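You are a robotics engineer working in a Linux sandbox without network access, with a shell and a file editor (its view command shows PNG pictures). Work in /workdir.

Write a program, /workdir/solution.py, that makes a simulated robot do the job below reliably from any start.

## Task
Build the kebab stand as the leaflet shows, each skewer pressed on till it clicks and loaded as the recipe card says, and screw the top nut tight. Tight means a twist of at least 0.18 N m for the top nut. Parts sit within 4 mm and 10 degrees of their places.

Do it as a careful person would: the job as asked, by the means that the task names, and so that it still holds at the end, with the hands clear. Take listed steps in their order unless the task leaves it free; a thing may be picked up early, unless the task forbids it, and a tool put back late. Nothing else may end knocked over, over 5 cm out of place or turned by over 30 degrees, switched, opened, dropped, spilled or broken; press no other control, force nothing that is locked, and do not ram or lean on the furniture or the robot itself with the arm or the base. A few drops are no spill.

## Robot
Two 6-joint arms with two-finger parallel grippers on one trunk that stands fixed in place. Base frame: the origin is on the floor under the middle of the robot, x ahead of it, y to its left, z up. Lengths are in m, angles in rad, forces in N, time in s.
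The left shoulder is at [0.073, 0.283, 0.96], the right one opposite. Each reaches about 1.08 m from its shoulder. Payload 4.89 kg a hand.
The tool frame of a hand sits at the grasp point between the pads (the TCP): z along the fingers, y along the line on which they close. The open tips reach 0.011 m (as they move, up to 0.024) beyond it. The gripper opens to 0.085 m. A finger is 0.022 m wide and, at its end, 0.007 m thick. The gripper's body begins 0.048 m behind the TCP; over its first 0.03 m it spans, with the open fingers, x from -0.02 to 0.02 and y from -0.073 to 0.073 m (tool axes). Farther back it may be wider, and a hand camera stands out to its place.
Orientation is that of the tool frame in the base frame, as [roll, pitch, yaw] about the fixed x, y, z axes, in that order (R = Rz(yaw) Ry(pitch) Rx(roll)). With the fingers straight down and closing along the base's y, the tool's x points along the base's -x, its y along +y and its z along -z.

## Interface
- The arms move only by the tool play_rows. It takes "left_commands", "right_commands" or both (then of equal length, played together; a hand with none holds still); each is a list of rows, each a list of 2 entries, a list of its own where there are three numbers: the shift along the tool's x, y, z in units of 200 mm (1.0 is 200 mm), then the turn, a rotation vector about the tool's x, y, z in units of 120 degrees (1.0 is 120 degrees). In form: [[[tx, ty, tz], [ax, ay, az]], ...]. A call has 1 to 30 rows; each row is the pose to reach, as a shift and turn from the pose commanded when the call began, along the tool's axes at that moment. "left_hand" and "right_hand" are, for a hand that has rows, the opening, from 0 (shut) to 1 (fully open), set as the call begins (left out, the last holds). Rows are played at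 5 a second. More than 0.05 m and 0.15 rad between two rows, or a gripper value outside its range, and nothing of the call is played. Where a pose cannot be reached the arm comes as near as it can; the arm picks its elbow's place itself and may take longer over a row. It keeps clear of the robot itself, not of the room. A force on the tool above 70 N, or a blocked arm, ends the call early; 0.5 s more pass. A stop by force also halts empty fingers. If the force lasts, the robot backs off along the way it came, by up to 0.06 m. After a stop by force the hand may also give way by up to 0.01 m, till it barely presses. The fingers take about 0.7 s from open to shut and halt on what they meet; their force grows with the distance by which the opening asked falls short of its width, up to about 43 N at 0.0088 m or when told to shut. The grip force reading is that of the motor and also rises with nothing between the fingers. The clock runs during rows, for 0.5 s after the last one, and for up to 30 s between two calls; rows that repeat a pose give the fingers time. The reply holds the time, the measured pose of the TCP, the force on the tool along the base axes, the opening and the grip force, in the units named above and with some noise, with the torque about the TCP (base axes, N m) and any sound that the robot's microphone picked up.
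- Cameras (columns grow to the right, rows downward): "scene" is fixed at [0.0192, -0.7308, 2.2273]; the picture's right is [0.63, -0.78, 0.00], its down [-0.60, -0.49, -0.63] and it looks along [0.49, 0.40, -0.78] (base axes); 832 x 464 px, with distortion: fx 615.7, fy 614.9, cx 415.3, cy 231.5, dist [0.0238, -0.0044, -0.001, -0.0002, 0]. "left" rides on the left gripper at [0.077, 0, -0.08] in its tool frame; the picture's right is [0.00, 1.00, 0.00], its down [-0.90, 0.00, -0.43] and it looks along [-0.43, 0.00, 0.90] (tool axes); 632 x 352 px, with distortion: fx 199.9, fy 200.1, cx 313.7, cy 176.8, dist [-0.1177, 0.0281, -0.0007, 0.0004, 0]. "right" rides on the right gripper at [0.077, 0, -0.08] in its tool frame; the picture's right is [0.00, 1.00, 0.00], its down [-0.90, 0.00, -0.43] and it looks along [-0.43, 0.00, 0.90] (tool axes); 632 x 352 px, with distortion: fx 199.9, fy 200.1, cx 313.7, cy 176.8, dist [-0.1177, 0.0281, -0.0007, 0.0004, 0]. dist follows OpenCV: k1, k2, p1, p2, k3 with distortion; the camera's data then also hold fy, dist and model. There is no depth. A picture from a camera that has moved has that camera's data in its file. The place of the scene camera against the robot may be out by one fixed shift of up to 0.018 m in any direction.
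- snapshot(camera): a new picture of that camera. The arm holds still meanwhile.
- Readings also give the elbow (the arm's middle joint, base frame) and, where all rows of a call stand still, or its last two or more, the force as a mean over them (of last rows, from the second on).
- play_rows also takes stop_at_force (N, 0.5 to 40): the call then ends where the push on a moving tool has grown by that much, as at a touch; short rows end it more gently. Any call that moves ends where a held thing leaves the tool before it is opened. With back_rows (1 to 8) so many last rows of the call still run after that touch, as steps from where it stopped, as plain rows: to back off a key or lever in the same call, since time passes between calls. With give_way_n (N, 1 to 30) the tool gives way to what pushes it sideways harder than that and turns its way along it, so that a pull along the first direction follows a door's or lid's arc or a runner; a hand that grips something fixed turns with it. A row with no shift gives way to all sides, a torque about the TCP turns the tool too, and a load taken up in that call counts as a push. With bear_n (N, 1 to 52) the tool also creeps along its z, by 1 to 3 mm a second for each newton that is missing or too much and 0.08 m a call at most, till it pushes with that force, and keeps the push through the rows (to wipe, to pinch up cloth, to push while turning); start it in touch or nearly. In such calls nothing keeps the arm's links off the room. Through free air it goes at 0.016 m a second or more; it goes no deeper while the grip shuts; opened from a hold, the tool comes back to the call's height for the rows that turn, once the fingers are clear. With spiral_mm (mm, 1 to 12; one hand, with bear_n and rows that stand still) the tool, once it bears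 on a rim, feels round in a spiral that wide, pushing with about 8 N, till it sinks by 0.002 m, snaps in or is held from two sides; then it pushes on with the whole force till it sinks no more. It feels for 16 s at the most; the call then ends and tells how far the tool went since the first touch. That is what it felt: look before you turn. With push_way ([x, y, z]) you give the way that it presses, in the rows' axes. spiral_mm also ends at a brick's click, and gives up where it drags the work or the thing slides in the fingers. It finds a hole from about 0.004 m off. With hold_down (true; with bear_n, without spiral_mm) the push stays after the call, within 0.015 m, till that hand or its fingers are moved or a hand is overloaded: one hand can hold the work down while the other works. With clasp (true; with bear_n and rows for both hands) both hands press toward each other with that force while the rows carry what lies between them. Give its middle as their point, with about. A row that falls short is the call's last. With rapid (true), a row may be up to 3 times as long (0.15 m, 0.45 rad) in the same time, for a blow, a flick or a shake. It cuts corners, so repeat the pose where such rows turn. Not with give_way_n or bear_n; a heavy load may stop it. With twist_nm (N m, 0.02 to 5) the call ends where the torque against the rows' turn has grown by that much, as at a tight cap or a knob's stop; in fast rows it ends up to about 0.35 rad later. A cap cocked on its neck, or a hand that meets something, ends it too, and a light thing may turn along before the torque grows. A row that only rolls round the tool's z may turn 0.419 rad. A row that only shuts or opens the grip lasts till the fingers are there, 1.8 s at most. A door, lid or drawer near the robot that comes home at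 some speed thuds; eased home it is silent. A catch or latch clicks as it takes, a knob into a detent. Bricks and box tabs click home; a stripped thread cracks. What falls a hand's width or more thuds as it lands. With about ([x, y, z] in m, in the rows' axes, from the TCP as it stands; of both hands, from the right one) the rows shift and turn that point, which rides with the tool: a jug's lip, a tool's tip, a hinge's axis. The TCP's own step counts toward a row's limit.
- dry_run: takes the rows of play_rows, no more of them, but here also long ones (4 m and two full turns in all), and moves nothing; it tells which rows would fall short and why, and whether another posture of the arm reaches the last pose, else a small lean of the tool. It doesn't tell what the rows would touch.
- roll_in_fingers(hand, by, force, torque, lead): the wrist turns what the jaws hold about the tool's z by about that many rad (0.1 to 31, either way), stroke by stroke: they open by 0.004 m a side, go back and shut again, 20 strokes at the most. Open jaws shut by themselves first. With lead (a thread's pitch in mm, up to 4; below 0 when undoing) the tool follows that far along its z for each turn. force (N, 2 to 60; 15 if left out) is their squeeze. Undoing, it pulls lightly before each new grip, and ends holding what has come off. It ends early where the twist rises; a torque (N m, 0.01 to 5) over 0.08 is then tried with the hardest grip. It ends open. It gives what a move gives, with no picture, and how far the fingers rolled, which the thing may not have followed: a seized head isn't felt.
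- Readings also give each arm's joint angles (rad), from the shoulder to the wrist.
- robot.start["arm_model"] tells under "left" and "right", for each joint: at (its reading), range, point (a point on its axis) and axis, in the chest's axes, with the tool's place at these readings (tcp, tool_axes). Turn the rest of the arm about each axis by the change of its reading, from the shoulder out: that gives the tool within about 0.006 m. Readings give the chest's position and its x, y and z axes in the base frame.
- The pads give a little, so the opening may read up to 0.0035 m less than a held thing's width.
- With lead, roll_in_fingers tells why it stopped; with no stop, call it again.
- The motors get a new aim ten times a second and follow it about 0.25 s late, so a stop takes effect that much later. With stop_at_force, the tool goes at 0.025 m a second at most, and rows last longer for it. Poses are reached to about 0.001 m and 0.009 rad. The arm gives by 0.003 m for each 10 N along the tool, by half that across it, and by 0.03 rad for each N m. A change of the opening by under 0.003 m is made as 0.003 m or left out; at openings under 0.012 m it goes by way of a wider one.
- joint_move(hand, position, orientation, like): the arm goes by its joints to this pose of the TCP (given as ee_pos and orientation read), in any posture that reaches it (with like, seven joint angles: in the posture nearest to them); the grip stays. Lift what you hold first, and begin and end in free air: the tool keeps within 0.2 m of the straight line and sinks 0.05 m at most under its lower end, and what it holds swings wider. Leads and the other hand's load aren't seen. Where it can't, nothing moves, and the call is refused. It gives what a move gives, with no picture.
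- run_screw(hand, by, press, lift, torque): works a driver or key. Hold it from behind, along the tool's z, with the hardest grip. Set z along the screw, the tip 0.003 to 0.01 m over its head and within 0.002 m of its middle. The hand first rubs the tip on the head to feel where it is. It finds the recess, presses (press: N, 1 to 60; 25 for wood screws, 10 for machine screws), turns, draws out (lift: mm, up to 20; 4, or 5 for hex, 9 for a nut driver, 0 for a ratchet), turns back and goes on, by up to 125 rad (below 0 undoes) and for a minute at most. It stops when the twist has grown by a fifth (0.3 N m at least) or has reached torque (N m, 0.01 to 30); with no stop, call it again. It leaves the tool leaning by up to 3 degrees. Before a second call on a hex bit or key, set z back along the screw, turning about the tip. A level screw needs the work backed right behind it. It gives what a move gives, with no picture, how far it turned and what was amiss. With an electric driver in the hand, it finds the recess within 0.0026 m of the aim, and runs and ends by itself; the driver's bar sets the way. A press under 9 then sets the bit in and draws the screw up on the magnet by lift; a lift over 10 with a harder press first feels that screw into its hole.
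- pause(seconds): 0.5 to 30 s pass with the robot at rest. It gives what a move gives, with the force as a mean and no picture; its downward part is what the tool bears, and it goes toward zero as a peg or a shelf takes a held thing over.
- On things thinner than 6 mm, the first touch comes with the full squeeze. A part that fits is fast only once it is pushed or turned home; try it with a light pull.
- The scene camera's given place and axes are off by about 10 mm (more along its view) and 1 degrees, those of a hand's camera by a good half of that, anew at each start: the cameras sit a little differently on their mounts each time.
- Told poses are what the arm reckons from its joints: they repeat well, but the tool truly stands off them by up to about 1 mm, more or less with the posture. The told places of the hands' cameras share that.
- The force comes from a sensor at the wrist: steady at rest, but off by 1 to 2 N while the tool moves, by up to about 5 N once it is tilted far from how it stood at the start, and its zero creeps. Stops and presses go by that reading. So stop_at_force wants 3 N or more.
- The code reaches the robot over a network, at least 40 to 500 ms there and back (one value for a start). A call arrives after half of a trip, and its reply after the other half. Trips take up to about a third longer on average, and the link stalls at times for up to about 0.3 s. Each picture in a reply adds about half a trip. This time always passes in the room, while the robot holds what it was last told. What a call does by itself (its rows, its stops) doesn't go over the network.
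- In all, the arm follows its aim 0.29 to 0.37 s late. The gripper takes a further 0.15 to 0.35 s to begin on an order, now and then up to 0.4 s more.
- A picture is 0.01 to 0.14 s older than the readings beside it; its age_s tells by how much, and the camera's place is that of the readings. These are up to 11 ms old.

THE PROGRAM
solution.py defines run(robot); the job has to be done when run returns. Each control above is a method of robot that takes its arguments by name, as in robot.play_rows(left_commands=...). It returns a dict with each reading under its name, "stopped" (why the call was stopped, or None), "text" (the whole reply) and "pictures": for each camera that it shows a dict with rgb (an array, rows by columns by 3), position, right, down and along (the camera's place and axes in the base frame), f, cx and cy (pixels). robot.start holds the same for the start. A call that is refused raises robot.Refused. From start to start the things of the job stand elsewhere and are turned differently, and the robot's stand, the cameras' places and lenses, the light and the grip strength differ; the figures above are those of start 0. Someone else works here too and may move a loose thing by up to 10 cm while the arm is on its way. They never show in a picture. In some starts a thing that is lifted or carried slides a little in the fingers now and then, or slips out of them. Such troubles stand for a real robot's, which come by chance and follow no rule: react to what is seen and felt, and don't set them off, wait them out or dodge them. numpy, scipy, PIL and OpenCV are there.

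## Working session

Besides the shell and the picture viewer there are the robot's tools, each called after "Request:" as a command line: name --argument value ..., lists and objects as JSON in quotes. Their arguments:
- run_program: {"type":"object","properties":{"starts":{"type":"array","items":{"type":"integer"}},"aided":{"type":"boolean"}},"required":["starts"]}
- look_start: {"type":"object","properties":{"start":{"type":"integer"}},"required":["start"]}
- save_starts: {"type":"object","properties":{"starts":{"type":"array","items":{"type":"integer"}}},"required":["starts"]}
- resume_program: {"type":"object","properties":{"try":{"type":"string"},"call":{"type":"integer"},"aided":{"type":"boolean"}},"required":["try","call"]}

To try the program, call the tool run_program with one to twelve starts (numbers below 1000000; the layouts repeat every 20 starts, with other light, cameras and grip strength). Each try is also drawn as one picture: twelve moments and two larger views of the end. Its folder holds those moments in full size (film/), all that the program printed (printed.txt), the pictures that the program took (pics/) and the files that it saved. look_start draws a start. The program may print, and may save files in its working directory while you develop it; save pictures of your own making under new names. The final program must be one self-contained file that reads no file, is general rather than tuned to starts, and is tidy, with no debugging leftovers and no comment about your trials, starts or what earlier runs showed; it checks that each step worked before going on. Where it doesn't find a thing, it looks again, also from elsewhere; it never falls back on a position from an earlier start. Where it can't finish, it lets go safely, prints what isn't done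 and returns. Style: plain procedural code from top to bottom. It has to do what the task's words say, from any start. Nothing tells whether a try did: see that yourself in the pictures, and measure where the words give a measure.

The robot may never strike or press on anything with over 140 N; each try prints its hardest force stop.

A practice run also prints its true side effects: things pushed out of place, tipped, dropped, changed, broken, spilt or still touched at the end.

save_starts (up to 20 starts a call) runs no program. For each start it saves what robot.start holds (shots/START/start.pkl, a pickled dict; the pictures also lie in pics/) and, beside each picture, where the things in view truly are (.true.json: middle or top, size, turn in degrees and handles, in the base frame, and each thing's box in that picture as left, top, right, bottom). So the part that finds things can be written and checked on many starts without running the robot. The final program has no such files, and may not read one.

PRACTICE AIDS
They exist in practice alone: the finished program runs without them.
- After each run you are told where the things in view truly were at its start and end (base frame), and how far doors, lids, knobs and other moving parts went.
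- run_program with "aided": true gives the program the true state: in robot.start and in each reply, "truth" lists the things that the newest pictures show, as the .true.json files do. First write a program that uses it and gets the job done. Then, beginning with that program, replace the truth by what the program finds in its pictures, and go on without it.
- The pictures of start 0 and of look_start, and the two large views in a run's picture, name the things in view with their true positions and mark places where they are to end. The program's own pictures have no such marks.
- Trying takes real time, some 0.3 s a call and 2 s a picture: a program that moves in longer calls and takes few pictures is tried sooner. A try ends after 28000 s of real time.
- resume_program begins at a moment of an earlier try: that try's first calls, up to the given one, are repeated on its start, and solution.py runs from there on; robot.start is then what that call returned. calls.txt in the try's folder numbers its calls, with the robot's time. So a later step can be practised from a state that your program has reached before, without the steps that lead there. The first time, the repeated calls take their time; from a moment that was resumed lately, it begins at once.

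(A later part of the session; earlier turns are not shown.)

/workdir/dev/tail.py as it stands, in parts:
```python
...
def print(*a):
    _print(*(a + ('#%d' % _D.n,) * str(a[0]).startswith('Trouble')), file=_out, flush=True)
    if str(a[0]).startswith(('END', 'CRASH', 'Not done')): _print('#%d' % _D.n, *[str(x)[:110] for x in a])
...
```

Request:
run_program --starts '[1045,1005,1017,1008,9,14,1050,1044]' --aided true

```text
start 1045: the program ran to its end; ended at 216 s after 105 calls; force stops 0; side effects: kebab tomato1 broken; kebab tomato2 broken; kebab tomato3 broken; picture: runs/041_start1045/film.png
truly, at the start (base frame, m): kebab stand middle [0.84, -0.05, 0.826], turned -90.0 degrees; corn wheel middle [0.851, 0.111, 0.757], turned -7.0 degrees; onion round middle [0.982, -0.03, 0.748], turned -92.0 degrees; courgette round middle [1.03, 0.152, 0.749], turned 87.0 degrees; tomato chunk middle [0.935, 0.153, 0.759], turned 71.0 degrees; courgette round middle [0.694, 0.354, 0.757], turned 56.0 degrees; tomato chunk middle [0.795, 0.391, 0.759], turned 76.0 degrees; corn wheel middle [0.685, 0.263, 0.76], turned 87.0 degrees; onion round middle [0.681, 0.06, 0.748], turned 88.0 degrees; onion round middle [0.874, 0.36, 0.756], turned -43.0 degrees; courgette round middle [0.871, 0.225, 0.757], turned 123.0 degrees; tomato chunk middle [0.703, 0.139, 0.759], turned -36.0 degrees; corn wheel middle [0.991, 0.472, 0.753], turned 92.0 degrees; three-armed holder middle [0.851, -0.275, 0.749], turned 104.0 degrees; butter cup middle [0.809, -0.444, 0.751], turned -95.0 degrees; upright skewer middle [0.715, -0.234, 0.811], turned -91.0 degrees
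truly, at the end (base frame, m): kebab stand middle [0.84, -0.05, 0.826], turned -90.0 degrees; corn wheel middle [0.851, 0.111, 0.757], turned -7.0 degrees; onion round middle [0.982, -0.03, 0.748], turned -92.0 degrees; courgette round middle [1.03, 0.152, 0.749], turned 87.0 degrees; tomato chunk middle [0.935, 0.156, 0.759], turned 72.0 degrees; courgette round middle [0.694, 0.354, 0.757], turned 56.0 degrees; tomato chunk middle [0.797, 0.397, 0.757], turned 76.0 degrees; corn wheel middle [0.685, 0.263, 0.76], turned 87.0 degrees; onion round middle [0.681, 0.06, 0.748], turned 88.0 degrees; onion round middle [0.874, 0.36, 0.756], turned -43.0 degrees; courgette round middle [0.871, 0.225, 0.757], turned 123.0 degrees; tomato chunk middle [0.703, 0.137, 0.759], turned -36.0 degrees; corn wheel middle [0.991, 0.472, 0.753], turned 92.0 degrees; three-armed holder middle [0.851, -0.275, 0.749], turned 104.0 degrees; butter cup middle [0.809, -0.444, 0.751], turned -95.0 degrees; upright skewer middle [0.715, -0.234, 0.811], turned -91.0 degrees
#105 END real 200 1 2 3

start 1005: the program ran to its end; ended at 280 s after 154 calls; force stops 0; side effects: kebab tomato1 broken; kebab tomato2 broken; kebab tomato3 broken; picture: runs/041_start1005/film.png
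truly, at the start (base frame, m): kebab stand middle [0.84, -0.05, 0.826], turned -90.0 degrees; corn wheel middle [0.851, 0.111, 0.757], turned -7.0 degrees; onion round middle [0.982, -0.03, 0.748], turned -92.0 degrees; courgette round middle [1.03, 0.152, 0.749], turned 87.0 degrees; tomato chunk middle [0.935, 0.153, 0.759], turned 71.0 degrees; courgette round middle [0.694, 0.354, 0.757], turned 56.0 degrees; tomato chunk middle [0.795, 0.391, 0.759], turned 76.0 degrees; corn wheel middle [0.685, 0.263, 0.76], turned 87.0 degrees; onion round middle [0.681, 0.06, 0.748], turned 88.0 degrees; onion round middle [0.874, 0.36, 0.756], turned -43.0 degrees; courgette round middle [0.871, 0.225, 0.757], turned 123.0 degrees; tomato chunk middle [0.703, 0.139, 0.759], turned -36.0 degrees; corn wheel middle [0.991, 0.472, 0.753], turned 92.0 degrees; three-armed holder middle [0.851, -0.275, 0.749], turned 104.0 degrees; butter cup middle [0.809, -0.444, 0.751], turned -95.0 degrees; upright skewer middle [0.715, -0.234, 0.811], turned -91.0 degrees
truly, at the end (base frame, m): kebab stand middle [0.84, -0.05, 0.826], turned -90.0 degrees; corn wheel middle [0.851, 0.111, 0.757], turned -7.0 degrees; onion round middle [0.982, -0.03, 0.748], turned -92.0 degrees; courgette round middle [1.03, 0.152, 0.749], turned 87.0 degrees; tomato chunk middle [0.936, 0.145, 0.759], turned 71.0 degrees; courgette round middle [0.694, 0.354, 0.757], turned 56.0 degrees; tomato chunk middle [0.795, 0.389, 0.759], turned 75.0 degrees; corn wheel middle [0.685, 0.263, 0.76], turned 87.0 degrees; onion round middle [0.681, 0.06, 0.748], turned 88.0 degrees; onion round middle [0.874, 0.36, 0.756], turned -43.0 degrees; courgette round middle [0.871, 0.225, 0.757], turned 123.0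 degrees; tomato chunk middle [0.703, 0.139, 0.759], turned -37.0 degrees; corn wheel middle [0.991, 0.472, 0.753], turned 92.0 degrees; three-armed holder middle [0.851, -0.275, 0.749], turned 104.0 degrees; butter cup middle [0.809, -0.444, 0.751], turned -95.0 degrees; upright skewer middle [0.715, -0.234, 0.811], turned -91.0 degrees
#154 END real 271 8 4 4

start 1017: the program ran to its end; ended at 161 s after 78 calls; force stops 0; side effects: kebab tomato2 broken; kebab tomato3 broken; picture: runs/041_start1017/film.png
truly, at the start (base frame, m): kebab stand middle [0.86, -0.05, 0.826], turned -87.0 degrees; corn wheel middle [0.713, 0.044, 0.753], turned 94.0 degrees; onion round middle [0.792, 0.118, 0.753], turned -90.0 degrees; courgette round middle [0.851, 0.424, 0.749], turned 29.0 degrees; tomato chunk middle [1.002, 0.191, 0.756], turned 86.0 degrees; courgette round middle [0.997, 0.056, 0.749], turned 168.0 degrees; tomato chunk middle [0.955, 0.328, 0.759], turned -92.0 degrees; corn wheel middle [0.722, 0.307, 0.761], turned 21.0 degrees; onion round middle [0.8, 0.342, 0.756], turned 89.0 degrees; onion round middle [0.892, 0.259, 0.756], turned -31.0 degrees; courgette round middle [0.685, 0.173, 0.756], turned 85.0 degrees; tomato chunk middle [0.978, 0.42, 0.751], turned 60.0 degrees; corn wheel middle [0.758, 0.454, 0.753], turned 118.0 degrees; three-armed holder middle [0.906, -0.274, 0.749], turned -88.0 degrees; butter cup middle [0.908, -0.476, 0.751], turned 68.0 degrees; upright skewer middle [0.743, -0.228, 0.811], turned -96.0 degrees
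truly, at the end (base frame, m): kebab stand middle [0.86, -0.05, 0.826], turned -87.0 degrees; corn wheel middle [0.713, 0.044, 0.753], turned 94.0 degrees; onion round middle [0.792, 0.118, 0.753], turned -90.0 degrees; courgette round middle [0.851, 0.424, 0.749], turned 29.0 degrees; tomato chunk middle [1.002, 0.191, 0.756], turned 86.0 degrees; courgette round middle [0.997, 0.056, 0.749], turned 168.0 degrees; tomato chunk middle [0.955, 0.326, 0.759], turned -90.0 degrees; corn wheel middle [0.722, 0.307, 0.761], turned 21.0 degrees; onion round middle [0.8, 0.342, 0.756], turned 89.0 degrees; onion round middle [0.892, 0.259, 0.756], turned -31.0 degrees; courgette round middle [0.685, 0.173, 0.756], turned 85.0 degrees; tomato chunk middle [0.98, 0.419, 0.751], turned 60.0 degrees; three-armed holder middle [0.906, -0.274, 0.749], turned -88.0 degrees; butter cup middle [0.908, -0.476, 0.751], turned 68.0 degrees; upright skewer middle [0.743, -0.228, 0.811], turned -96.0 degrees; upright skewer middle [0.737, -0.277, 0.811], turned -96.0 degrees
#78 END real 156 1 2

start 1008: the program ran to its end; ended at 526 s after 315 calls; force stops 0; side effects: kebab tomato1 broken; kebab tomato3 broken; picture: runs/041_start1008/film.png
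truly, at the start (base frame, m): kebab stand middle [0.698, -0.158, 0.826], turned -4.0 degrees; corn wheel middle [0.879, -0.096, 0.753], turned 124.0 degrees; onion round middle [0.703, 0.08, 0.756], turned -43.0 degrees; courgette round middle [0.811, -0.018, 0.749], turned -179.0 degrees; tomato chunk middle [0.912, -0.179, 0.751], turned -164.0 degrees; courgette round middle [0.593, 0.342, 0.749], turned -109.0 degrees; tomato chunk middle [0.824, 0.341, 0.751], turned 158.0 degrees; corn wheel middle [0.88, 0.205, 0.761], turned 143.0 degrees; onion round middle [0.777, 0.092, 0.756], turned 99.0 degrees; onion round middle [0.772, 0.184, 0.756], turned -156.0 degrees; courgette round middle [0.95, 0.343, 0.749], turned -109.0 degrees; tomato chunk middle [0.847, 0.07, 0.759], turned -72.0 degrees; corn wheel middle [0.742, -0.013, 0.753], turned 108.0 degrees; three-armed holder middle [0.828, -0.344, 0.749], turned -43.0 degrees; butter cup middle [0.622, -0.539, 0.751], turned -62.0 degrees; upright skewer middle [0.653, -0.32, 0.811], turned -110.0 degrees
truly, at the end (base frame, m): kebab stand middle [0.698, -0.158, 0.826], turned -4.0 degrees; corn wheel middle [0.879, -0.096, 0.753], turned 124.0 degrees; onion round middle [0.703, 0.08, 0.756], turned -43.0 degrees; courgette round middle [0.811, -0.018, 0.749], turned -179.0 degrees; tomato chunk middle [0.912, -0.174, 0.751], turned -163.0 degrees; courgette round middle [0.593, 0.342, 0.749], turned -109.0 degrees; tomato chunk middle [0.824, 0.341, 0.751], turned 159.0 degrees; corn wheel middle [0.88, 0.205, 0.761], turned 143.0 degrees; onion round middle [0.777, 0.092, 0.756], turned 99.0 degrees; onion round middle [0.772, 0.184, 0.756], turned -156.0 degrees; courgette round middle [0.95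, 0.343, 0.749], turned -109.0 degrees; tomato chunk middle [0.847, 0.081, 0.759], turned -72.0 degrees; corn wheel middle [0.742, -0.013, 0.753], turned 108.0 degrees; three-armed holder middle [0.828, -0.344, 0.749], turned -43.0 degrees; butter cup middle [0.622, -0.539, 0.751], turned -62.0 degrees; upright skewer middle [0.653, -0.32, 0.811], turned -110.0 degrees
#315 END real 465 25 18 5

start 9: the program ran to its end; ended at 478 s after 292 calls; force stops 0; side effects: kebab tomato2 broken; kebab tomato3 broken; picture: runs/041_start9/film.png
truly, at the start (base frame, m): kebab stand middle [0.74, -0.15, 0.826], turned -90.0 degrees; corn wheel middle [0.595, -0.183, 0.753], turned 10.0 degrees; onion round middle [0.888, -0.102, 0.748], turned -93.0 degrees; courgette round middle [0.874, 0.075, 0.757], turned 136.0 degrees; tomato chunk middle [0.823, 0.351, 0.751], turned 126.0 degrees; courgette round middle [0.788, 0.193, 0.757], turned 83.0 degrees; tomato chunk middle [0.609, -0.024, 0.751], turned -65.0 degrees; corn wheel middle [0.579, 0.219, 0.758], turned -6.0 degrees; onion round middle [0.696, 0.363, 0.748], turned -169.0 degrees; onion round middle [0.916, 0.34, 0.748], turned 104.0 degrees; courgette round middle [0.621, 0.108, 0.757], turned -98.0 degrees; tomato chunk middle [0.888, -0.019, 0.751], turned -45.0 degrees; corn wheel middle [0.585, 0.297, 0.759], turned 104.0 degrees; three-armed holder middle [0.59, -0.571, 0.749], turned 158.0 degrees; butter cup middle [0.738, -0.433, 0.751], turned -161.0 degrees; upright skewer middle [0.605, -0.345, 0.811], turned -96.0 degrees
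truly, at the end (base frame, m): kebab stand middle [0.759, -0.241, 0.826], turned -90.0 degrees; corn wheel middle [0.595, -0.183, 0.753], turned 10.0 degrees; onion round middle [0.888, -0.102, 0.748], turned -93.0 degrees; courgette round middle [0.874, 0.075, 0.757], turned 136.0 degrees; tomato chunk middle [0.823, 0.347, 0.751], turned 128.0 degrees; courgette round middle [0.788, 0.193, 0.757], turned 83.0 degrees; tomato chunk middle [0.609, -0.026, 0.751], turned -65.0 degrees; corn wheel middle [0.579, 0.219, 0.758], turned -6.0 degrees; onion round middle [0.696, 0.363, 0.748], turned -169.0 degrees; onion round middle [0.916, 0.34, 0.748], turned 104.0 degrees; courgette round middle [0.621, 0.108, 0.757], turned -98.0 degrees; tomato chunk middle [0.889, -0.018, 0.751], turned -47.0 degrees; corn wheel middle [0.585, 0.297, 0.759], turned 104.0 degrees; three-armed holder middle [0.59, -0.571, 0.749], turned 158.0 degrees; butter cup middle [0.738, -0.433, 0.751], turned -161.0 degrees; upright skewer middle [0.605, -0.345, 0.811], turned -96.0 degrees
#292 END real 412 21 13 9

start 14: the program ran to its end; ended at 982 s after 584 calls; force stops 0; side effects: kebab tomato1 broken; kebab tomato3 broken; picture: runs/041_start14/film.png
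truly, at the start (base frame, m): kebab stand middle [0.74, 0.0, 0.826], turned -90.0 degrees; corn wheel middle [0.768, 0.538, 0.753], turned -94.0 degrees; onion round middle [0.603, 0.224, 0.756], turned -103.0 degrees; courgette round middle [0.684, 0.19, 0.757], turned -135.0 degrees; tomato chunk middle [0.652, 0.306, 0.759], turned -138.0 degrees; courgette round middle [0.91, 0.226, 0.754], turned -146.0 degrees; tomato chunk middle [0.602, 0.095, 0.751], turned -50.0 degrees; corn wheel middle [0.604, -0.041, 0.753], turned -94.0 degrees; onion round middle [0.896, 0.083, 0.748], turned 116.0 degrees; onion round middle [0.82, 0.43, 0.756], turned 94.0 degrees; courgette round middle [0.822, 0.354, 0.757], turned -154.0 degrees; tomato chunk middle [0.917, 0.454, 0.751], turned -81.0 degrees; corn wheel middle [0.585, 0.424, 0.76], turned -21.0 degrees; three-armed holder middle [0.755, -0.202, 0.749], turned -178.0 degrees; butter cup middle [0.867, -0.205, 0.751], turned -91.0 degrees; upright skewer middle [0.613, -0.194, 0.811], turned -89.0 degrees
truly, at the end (base frame, m): kebab stand middle [0.74, 0.0, 0.826], turned -90.0 degrees; corn wheel middle [0.768, 0.538, 0.753], turned -94.0 degrees; onion round middle [0.603, 0.224, 0.756], turned -103.0 degrees; courgette round middle [0.684, 0.19, 0.757], turned -135.0 degrees; tomato chunk middle [0.651, 0.285, 0.759], turned -138.0 degrees; courgette round middle [0.91, 0.226, 0.754], turned -146.0 degrees; tomato chunk middle [0.598, 0.085, 0.751], turned -51.0 degrees; corn wheel middle [0.604, -0.041, 0.753], turned -94.0 degrees; onion round middle [0.896, 0.083, 0.748], turned 116.0 degrees; onion round middle [0.82, 0.43, 0.756], turned 94.0 degrees; courgette round middle [0.822, 0.354, 0.757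], turned -154.0 degrees; tomato chunk middle [0.916, 0.43, 0.751], turned -82.0 degrees; corn wheel middle [0.584, 0.424, 0.76], turned -21.0 degrees; three-armed holder middle [0.755, -0.202, 0.749], turned -178.0 degrees; butter cup middle [0.867, -0.205, 0.751], turned -91.0 degrees; upright skewer middle [0.613, -0.194, 0.811], turned -89.0 degrees
#584 END real 838 35 23 44

start 1050: the program ran to its end; ended at 495 s after 323 calls; force stops 0; side effects: kebab tomato1 broken; kebab tomato2 broken; kebab tomato3 broken; picture: runs/041_start1050/film.png
truly, at the start (base frame, m): kebab stand middle [0.79, -0.05, 0.826], turned -90.0 degrees; corn wheel middle [0.669, 0.131, 0.761], turned 28.0 degrees; onion round middle [0.929, 0.048, 0.748], turned 144.0 degrees; courgette round middle [0.97, 0.274, 0.749], turned -19.0 degrees; tomato chunk middle [0.883, 0.496, 0.751], turned 77.0 degrees; courgette round middle [0.868, 0.345, 0.757], turned -114.0 degrees; tomato chunk middle [0.82, 0.182, 0.759], turned 13.0 degrees; corn wheel middle [0.634, 0.029, 0.753], turned 21.0 degrees; onion round middle [0.742, 0.28, 0.756], turned 89.0 degrees; onion round middle [0.693, 0.398, 0.753], turned 10.0 degrees; courgette round middle [0.801, 0.111, 0.755], turned 19.0 degrees; tomato chunk middle [0.804, 0.432, 0.751], turned -27.0 degrees; corn wheel middle [0.665, 0.253, 0.761], turned -164.0 degrees; three-armed holder middle [0.852, -0.36, 0.749], turned -25.0 degrees; butter cup middle [0.779, -0.532, 0.751], turned -178.0 degrees; upright skewer middle [0.692, -0.215, 0.811], turned -85.0 degrees
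truly, at the end (base frame, m): kebab stand middle [0.79, -0.05, 0.826], turned -90.0 degrees; corn wheel middle [0.669, 0.131, 0.761], turned 28.0 degrees; onion round middle [0.929, 0.048, 0.748], turned 144.0 degrees; courgette round middle [0.97, 0.274, 0.749], turned -19.0 degrees; tomato chunk middle [0.882, 0.482, 0.751], turned 77.0 degrees; courgette round middle [0.868, 0.345, 0.757], turned -114.0 degrees; tomato chunk middle [0.82, 0.182, 0.759], turned 15.0 degrees; corn wheel middle [0.634, 0.029, 0.753], turned 21.0 degrees; onion round middle [0.742, 0.28, 0.756], turned 89.0 degrees; onion round middle [0.693, 0.398, 0.753], turned 10.0 degrees; courgette round middle [0.801, 0.111, 0.755], turned 19.0 degrees; tomato chunk middle [0.803, 0.428, 0.751], turned -24.0 degrees; corn wheel middle [0.665, 0.253, 0.761], turned -164.0 degrees; three-armed holder middle [0.852, -0.36, 0.749], turned -25.0 degrees; butter cup middle [0.779, -0.532, 0.751], turned -178.0 degrees; upright skewer middle [0.692, -0.215, 0.811], turned -85.0 degrees
#323 END real 433 4 28 18

start 1044: the program ran to its end; ended at 738 s after 478 calls; force stops 0; side effects: kebab tomato1 broken; kebab tomato3 broken; picture: runs/041_start1044/film.png
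truly, at the start (base frame, m): kebab stand middle [0.777, -0.019, 0.826], turned -5.0 degrees; corn wheel middle [0.57, 0.02, 0.753], turned 116.0 degrees; onion round middle [0.785, 0.489, 0.748], turned 90.0 degrees; courgette round middle [0.855, 0.277, 0.757], turned -109.0 degrees; tomato chunk middle [0.763, 0.272, 0.759], turned 111.0 degrees; courgette round middle [0.724, 0.188, 0.757], turned -115.0 degrees; tomato chunk middle [0.953, 0.19, 0.751], turned -134.0 degrees; corn wheel middle [0.6, 0.352, 0.761], turned -100.0 degrees; onion round middle [0.574, 0.214, 0.756], turned -91.0 degrees; onion round middle [0.602, 0.273, 0.756], turned 94.0 degrees; courgette round middle [0.753, 0.372, 0.757], turned 98.0 degrees; tomato chunk middle [0.963, 0.365, 0.751], turned -35.0 degrees; corn wheel middle [0.706, 0.491, 0.753], turned -111.0 degrees; three-armed holder middle [0.797, -0.211, 0.749], turned 111.0 degrees; butter cup middle [0.868, -0.357, 0.751], turned -49.0 degrees; upright skewer middle [0.608, -0.182, 0.811], turned -67.0 degrees
truly, at the end (base frame, m): kebab stand middle [0.777, -0.019, 0.826], turned -5.0 degrees; corn wheel middle [0.57, 0.02, 0.753], turned 116.0 degrees; courgette round middle [0.855, 0.277, 0.757], turned -109.0 degrees; tomato chunk middle [0.764, 0.277, 0.759], turned 112.0 degrees; courgette round middle [0.724, 0.188, 0.757], turned -115.0 degrees; tomato chunk middle [0.954, 0.199, 0.751], turned -135.0 degrees; corn wheel middle [0.6, 0.352, 0.761], turned -100.0 degrees; onion round middle [0.574, 0.214, 0.756], turned -91.0 degrees; onion round middle [0.602, 0.273, 0.756], turned 94.0 degrees; courgette round middle [0.753, 0.372, 0.757], turned 98.0 degrees; tomato chunk middle [0.963, 0.36, 0.751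], turned -37.0 degrees; three-armed holder middle [0.797, -0.211, 0.749], turned 111.0 degrees; butter cup middle [0.868, -0.357, 0.751], turned -49.0 degrees; upright skewer middle [0.608, -0.182, 0.811], turned -67.0 degrees; upright skewer middle [0.627, -0.228, 0.811], turned -67.0 degrees; upright skewer middle [0.646, -0.274, 0.811], turned -67.0 degrees
#478 END real 630 17 20 44
```

```bash
cd /workdir/dev; cat > k2.py <<'EOF'
import json,glob,sys,numpy as np
T=[]
for f in sorted(glob.glob('/workdir/runs/%s_*/trials.jsonl'%sys.argv[1])):
    for l in open(f): T.append(dict(json.loads(l),run=f.split('start')[1].split('/')[0]))
def show(t): print(t['run'],t['n'],t['k'],t['hand'][0],'dz %.1f dy %.1f dx %.1f cmd %.1f from %.0f %s rel %.0f tilt %.0f'%(t['dz']*1e3,t['dy']*1e3,t['dx']*1e3,t['cmd']*1e3,t['start']*1e3,t['mode'],(np.degrees(t['yaw'])-(t['t0'] or {'yaw':0})['yaw'])%180,np.degrees(t['tilt'])),'|',*['%.1f,%.1f,Fz%.1f'%(r[0]*1e3,r[1],r[4]-t['a'][4]) for r in (t['b'],t['c'])],t['b'][-2],t['c'][-2],t['t'] and t['t']['size'],'BAD'*t['bad'])
if __name__=='__main__':
    seen={}
    for t in T:
        key=(t['run'],t['n']); odd=t['bad'] or max(t['b'][1],t['c'][1])>14 or t['b'][-1] or t['c'][-1]
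        if odd and seen.get(key,0)<2: show(t); seen[key]=seen.get(key,0)+1
    print(len(T))
EOF
python3 k2.py 041
```

```text
1005 0 1 l dz -0.1 dy -0.6 dx -0.9 cmd 35.5 from 46 rows rel 103 tilt 5 | 36.4,4.2,Fz0.2 36.4,3.9,Fz0.3   [0.04, 0.04, 0.022] 
1005 0 8 l dz -0.9 dy -1.5 dx -1.7 cmd 35.5 from 46 rise rel 125 tilt 5 | 35.6,0.0,Fz0.1 35.6,0.0,Fz0.0   [0.04, 0.04, 0.022] BAD
1005 1 2 l dz 5.8 dy 0.1 dx 0.0 cmd 35.5 from 54 rise rel 114 tilt 0 | 38.0,16.5,Fz0.4 37.2,6.6,Fz0.2   [0.04, 0.04, 0.022] 
1005 1 4 l dz -0.5 dy -0.1 dx 1.6 cmd 35.5 from 62 rise rel 119 tilt 0 | 44.7,0.1,Fz0.1 35.1,0.0,Fz0.1   [0.04, 0.04, 0.022] BAD
1005 2 0 r dz 0.9 dy -0.3 dx 1.8 cmd 34.0 from 54 rows rel 47 tilt 0 | 42.4,1.6,Fz0.1 43.2,1.4,Fz-0.1   [0.04, 0.04, 0.022] 
1005 2 1 r dz -1.9 dy -0.8 dx -0.7 cmd 37.0 from 54 rows rel 42 tilt 0 | 36.9,0.1,Fz0.0 36.9,0.1,Fz0.0   [0.04, 0.04, 0.022] BAD
1008 0 9 l dz 6.8 dy -1.2 dx -1.8 cmd 35.5 from 46 rise rel 81 tilt 0 | 44.5,2.1,Fz0.1 36.8,2.2,Fz0.5   [0.04, 0.04, 0.022] 
1008 0 25 l dz 5.2 dy 0.9 dx -1.7 cmd 35.5 from 62 rise rel 68 tilt 0 | 35.2,0.0,Fz-0.1 35.5,0.5,Fz-0.1   [0.04, 0.04, 0.022] BAD
1008 1 13 r dz 1.0 dy 1.3 dx -0.6 cmd 37.0 from 62 one rel 167 tilt 0 | 32.0,16.8,Fz0.5 36.8,0.0,Fz0.3   [0.04, 0.04, 0.022] BAD
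1008 1 18 r dz 2.7 dy 0.4 dx 0.6 cmd 35.5 from 62 one rel 176 tilt 0 | 35.2,0.6,Fz-0.3 35.2,0.3,Fz0.1   [0.04, 0.04, 0.022] BAD
1008 2 1 l dz 7.0 dy 0.5 dx -0.2 cmd 37.0 from 54 one rel 28 tilt 0 | 36.5,24.3,Fz1.2 46.7,0.5,Fz0.4   [0.04, 0.04, 0.022] BAD
1008 2 2 l dz -1.6 dy -1.4 dx 1.1 cmd 37.0 from 54 one rel 21 tilt 0 | 36.8,0.1,Fz0.0 36.8,0.1,Fz-0.1   [0.04, 0.04, 0.022] BAD
1017 1 1 l dz 1.3 dy -0.5 dx -1.0 cmd 34.0 from 62 rise rel 84 tilt 0 | 41.2,1.3,Fz0.1 34.0,0.0,Fz0.0   [0.04, 0.04, 0.022] BAD
1017 2 2 l dz 3.7 dy 0.8 dx 1.0 cmd 34.0 from 46 rows rel 11 tilt 5 | 34.4,0.1,Fz-0.3 34.4,0.1,Fz-0.5   [0.04, 0.04, 0.022] BAD
1044 0 16 l dz -1.0 dy -0.4 dx -1.6 cmd 37.0 from 62 one rel 25 tilt 0 | 36.6,0.0,Fz0.0 36.6,0.0,Fz-0.2   [0.04, 0.04, 0.022] BAD
1044 0 17 l dz 2.7 dy 0.2 dx -0.7 cmd 35.5 from 46 rise rel 38 tilt 0 | 35.9,0.1,Fz-0.5 35.9,0.0,Fz-0.1   [0.04, 0.04, 0.022] BAD
1044 1 16 l dz 3.2 dy -0.8 dx 1.2 cmd 37.0 from 46 one rel 75 tilt 0 | 33.7,21.7,Fz1.9 36.3,0.2,Fz0.4   [0.04, 0.04, 0.022] BAD
1044 1 17 l dz -1.4 dy 0.1 dx 1.5 cmd 37.0 from 62 rows rel 81 tilt 0 | 36.6,0.0,Fz0.1 36.6,0.0,Fz0.2   [0.04, 0.04, 0.022] BAD
1045 0 1 r dz 1.7 dy -0.9 dx -0.6 cmd 35.5 from 54 rows rel 21 tilt 0 | 35.8,0.0,Fz0.0 35.8,0.1,Fz0.2   [0.04, 0.04, 0.022] BAD
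1045 1 0 l dz 1.6 dy 1.4 dx 0.4 cmd 37.0 from 62 rise rel 103 tilt 5 | 37.8,0.2,Fz0.1 37.8,0.0,Fz0.0   [0.04, 0.04, 0.022] BAD
1045 1 1 l dz 4.7 dy 0.7 dx 0.5 cmd 37.0 from 62 one rel 98 tilt 5 | 36.8,0.1,Fz-0.1 36.8,0.1,Fz0.1   [0.04, 0.04, 0.022] BAD
1045 2 1 l dz 5.6 dy -1.4 dx 1.4 cmd 37.0 from 54 rows rel 111 tilt 0 | 36.8,0.3,Fz0.0 36.8,0.0,Fz0.2   [0.04, 0.04, 0.022] BAD
1045 2 3 l dz -1.1 dy -1.2 dx -1.9 cmd 35.5 from 46 one rel 112 tilt 0 | 35.8,0.0,Fz0.0 35.8,0.1,Fz0.4   [0.04, 0.04, 0.022] BAD
1050 0 2 l dz 2.1 dy 0.7 dx -0.8 cmd 37.0 from 62 one rel 168 tilt 0 | 33.9,25.1,Fz3.4 38.0,0.0,Fz0.8   [0.04, 0.04, 0.022] BAD
1050 0 4 l dz 5.3 dy 1.0 dx 1.5 cmd 34.0 from 54 rows rel 173 tilt 0 | 34.5,0.3,Fz0.0 33.9,0.0,Fz0.3   [0.04, 0.04, 0.022] BAD
1050 1 23 l dz -1.2 dy 0.5 dx 0.3 cmd 37.0 from 62 rows rel 110 tilt 0 | 37.1,0.1,Fz0.0 37.1,0.1,Fz-0.3   [0.04, 0.04, 0.022] BAD
1050 1 25 l dz 1.1 dy -1.5 dx -1.2 cmd 37.0 from 54 one rel 99 tilt 0 | 37.7,0.0,Fz-0.1 37.7,0.1,Fz0.1   [0.04, 0.04, 0.022] BAD
1050 2 4 l dz 0.9 dy -1.3 dx 0.7 cmd 35.5 from 54 rows rel 11 tilt 0 | 36.8,2.6,Fz0.1 36.8,2.7,Fz0.4   [0.04, 0.04, 0.022] 
1050 2 11 l dz -1.4 dy -1.4 dx -0.8 cmd 37.0 from 46 rows rel 30 tilt 0 | 37.7,0.7,Fz0.3 37.7,0.5,Fz0.1   [0.04, 0.04, 0.022] BAD
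14 0 34 l dz -1.2 dy -0.9 dx 1.1 cmd 37.0 from 46 one rel 127 tilt 0 | 37.2,0.0,Fz0.6 37.2,0.1,Fz0.5   [0.04, 0.04, 0.022] BAD
14 0 35 l dz 5.7 dy 1.1 dx 0.2 cmd 35.5 from 62 rise rel 128 tilt 0 | 35.2,0.0,Fz0.5 35.2,0.0,Fz0.4   [0.04, 0.04, 0.022] BAD
14 1 22 l dz 6.3 dy 0.5 dx 0.7 cmd 37.0 from 54 rows rel 84 tilt 0 | 37.2,0.1,Fz0.0 37.2,0.1,Fz-0.3   [0.04, 0.04, 0.022] BAD
14 1 23 l dz -1.4 dy -1.1 dx 1.5 cmd 34.0 from 46 rise rel 91 tilt 0 | 34.4,1.0,Fz-0.3 34.4,0.4,Fz-0.2   [0.04, 0.04, 0.022] BAD
14 2 33 r dz 2.9 dy -1.4 dx -1.3 cmd 37.0 from 62 rise rel 42 tilt 0 | 38.0,3.4,Fz0.7 38.0,3.1,Fz0.2   [0.04, 0.04, 0.022] 
9 0 0 r dz -0.9 dy -1.0 dx 1.3 cmd 37.0 from 62 one rel 56 tilt 5 | 38.0,4.7,Fz0.8 37.6,3.1,Fz0.6   [0.04, 0.04, 0.022] 
9 0 21 r dz -1.4 dy 0.2 dx -0.3 cmd 35.5 from 46 rows rel 49 tilt 5 | 35.2,0.1,Fz-0.2 35.2,0.1,Fz0.3   [0.04, 0.04, 0.022] BAD
9 1 8 r dz 3.8 dy -0.2 dx 1.0 cmd 37.0 from 54 rise rel 77 tilt 0 | 37.6,0.9,Fz-0.2 37.6,0.3,Fz-0.5   [0.04, 0.04, 0.022] BAD
9 1 12 r dz 2.8 dy 0.1 dx 0.5 cmd 37.0 from 62 rows rel 65 tilt 0 | 37.2,0.1,Fz0.5 37.2,0.0,Fz0.6   [0.04, 0.04, 0.022] BAD
9 2 9 l dz -1.8 dy -1.4 dx -2.0 cmd 35.5 from 54 one rel 50 tilt 0 | 45.2,0.0,Fz-0.7 36.4,0.3,Fz-0.3   [0.04, 0.04, 0.022] BAD
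372
```

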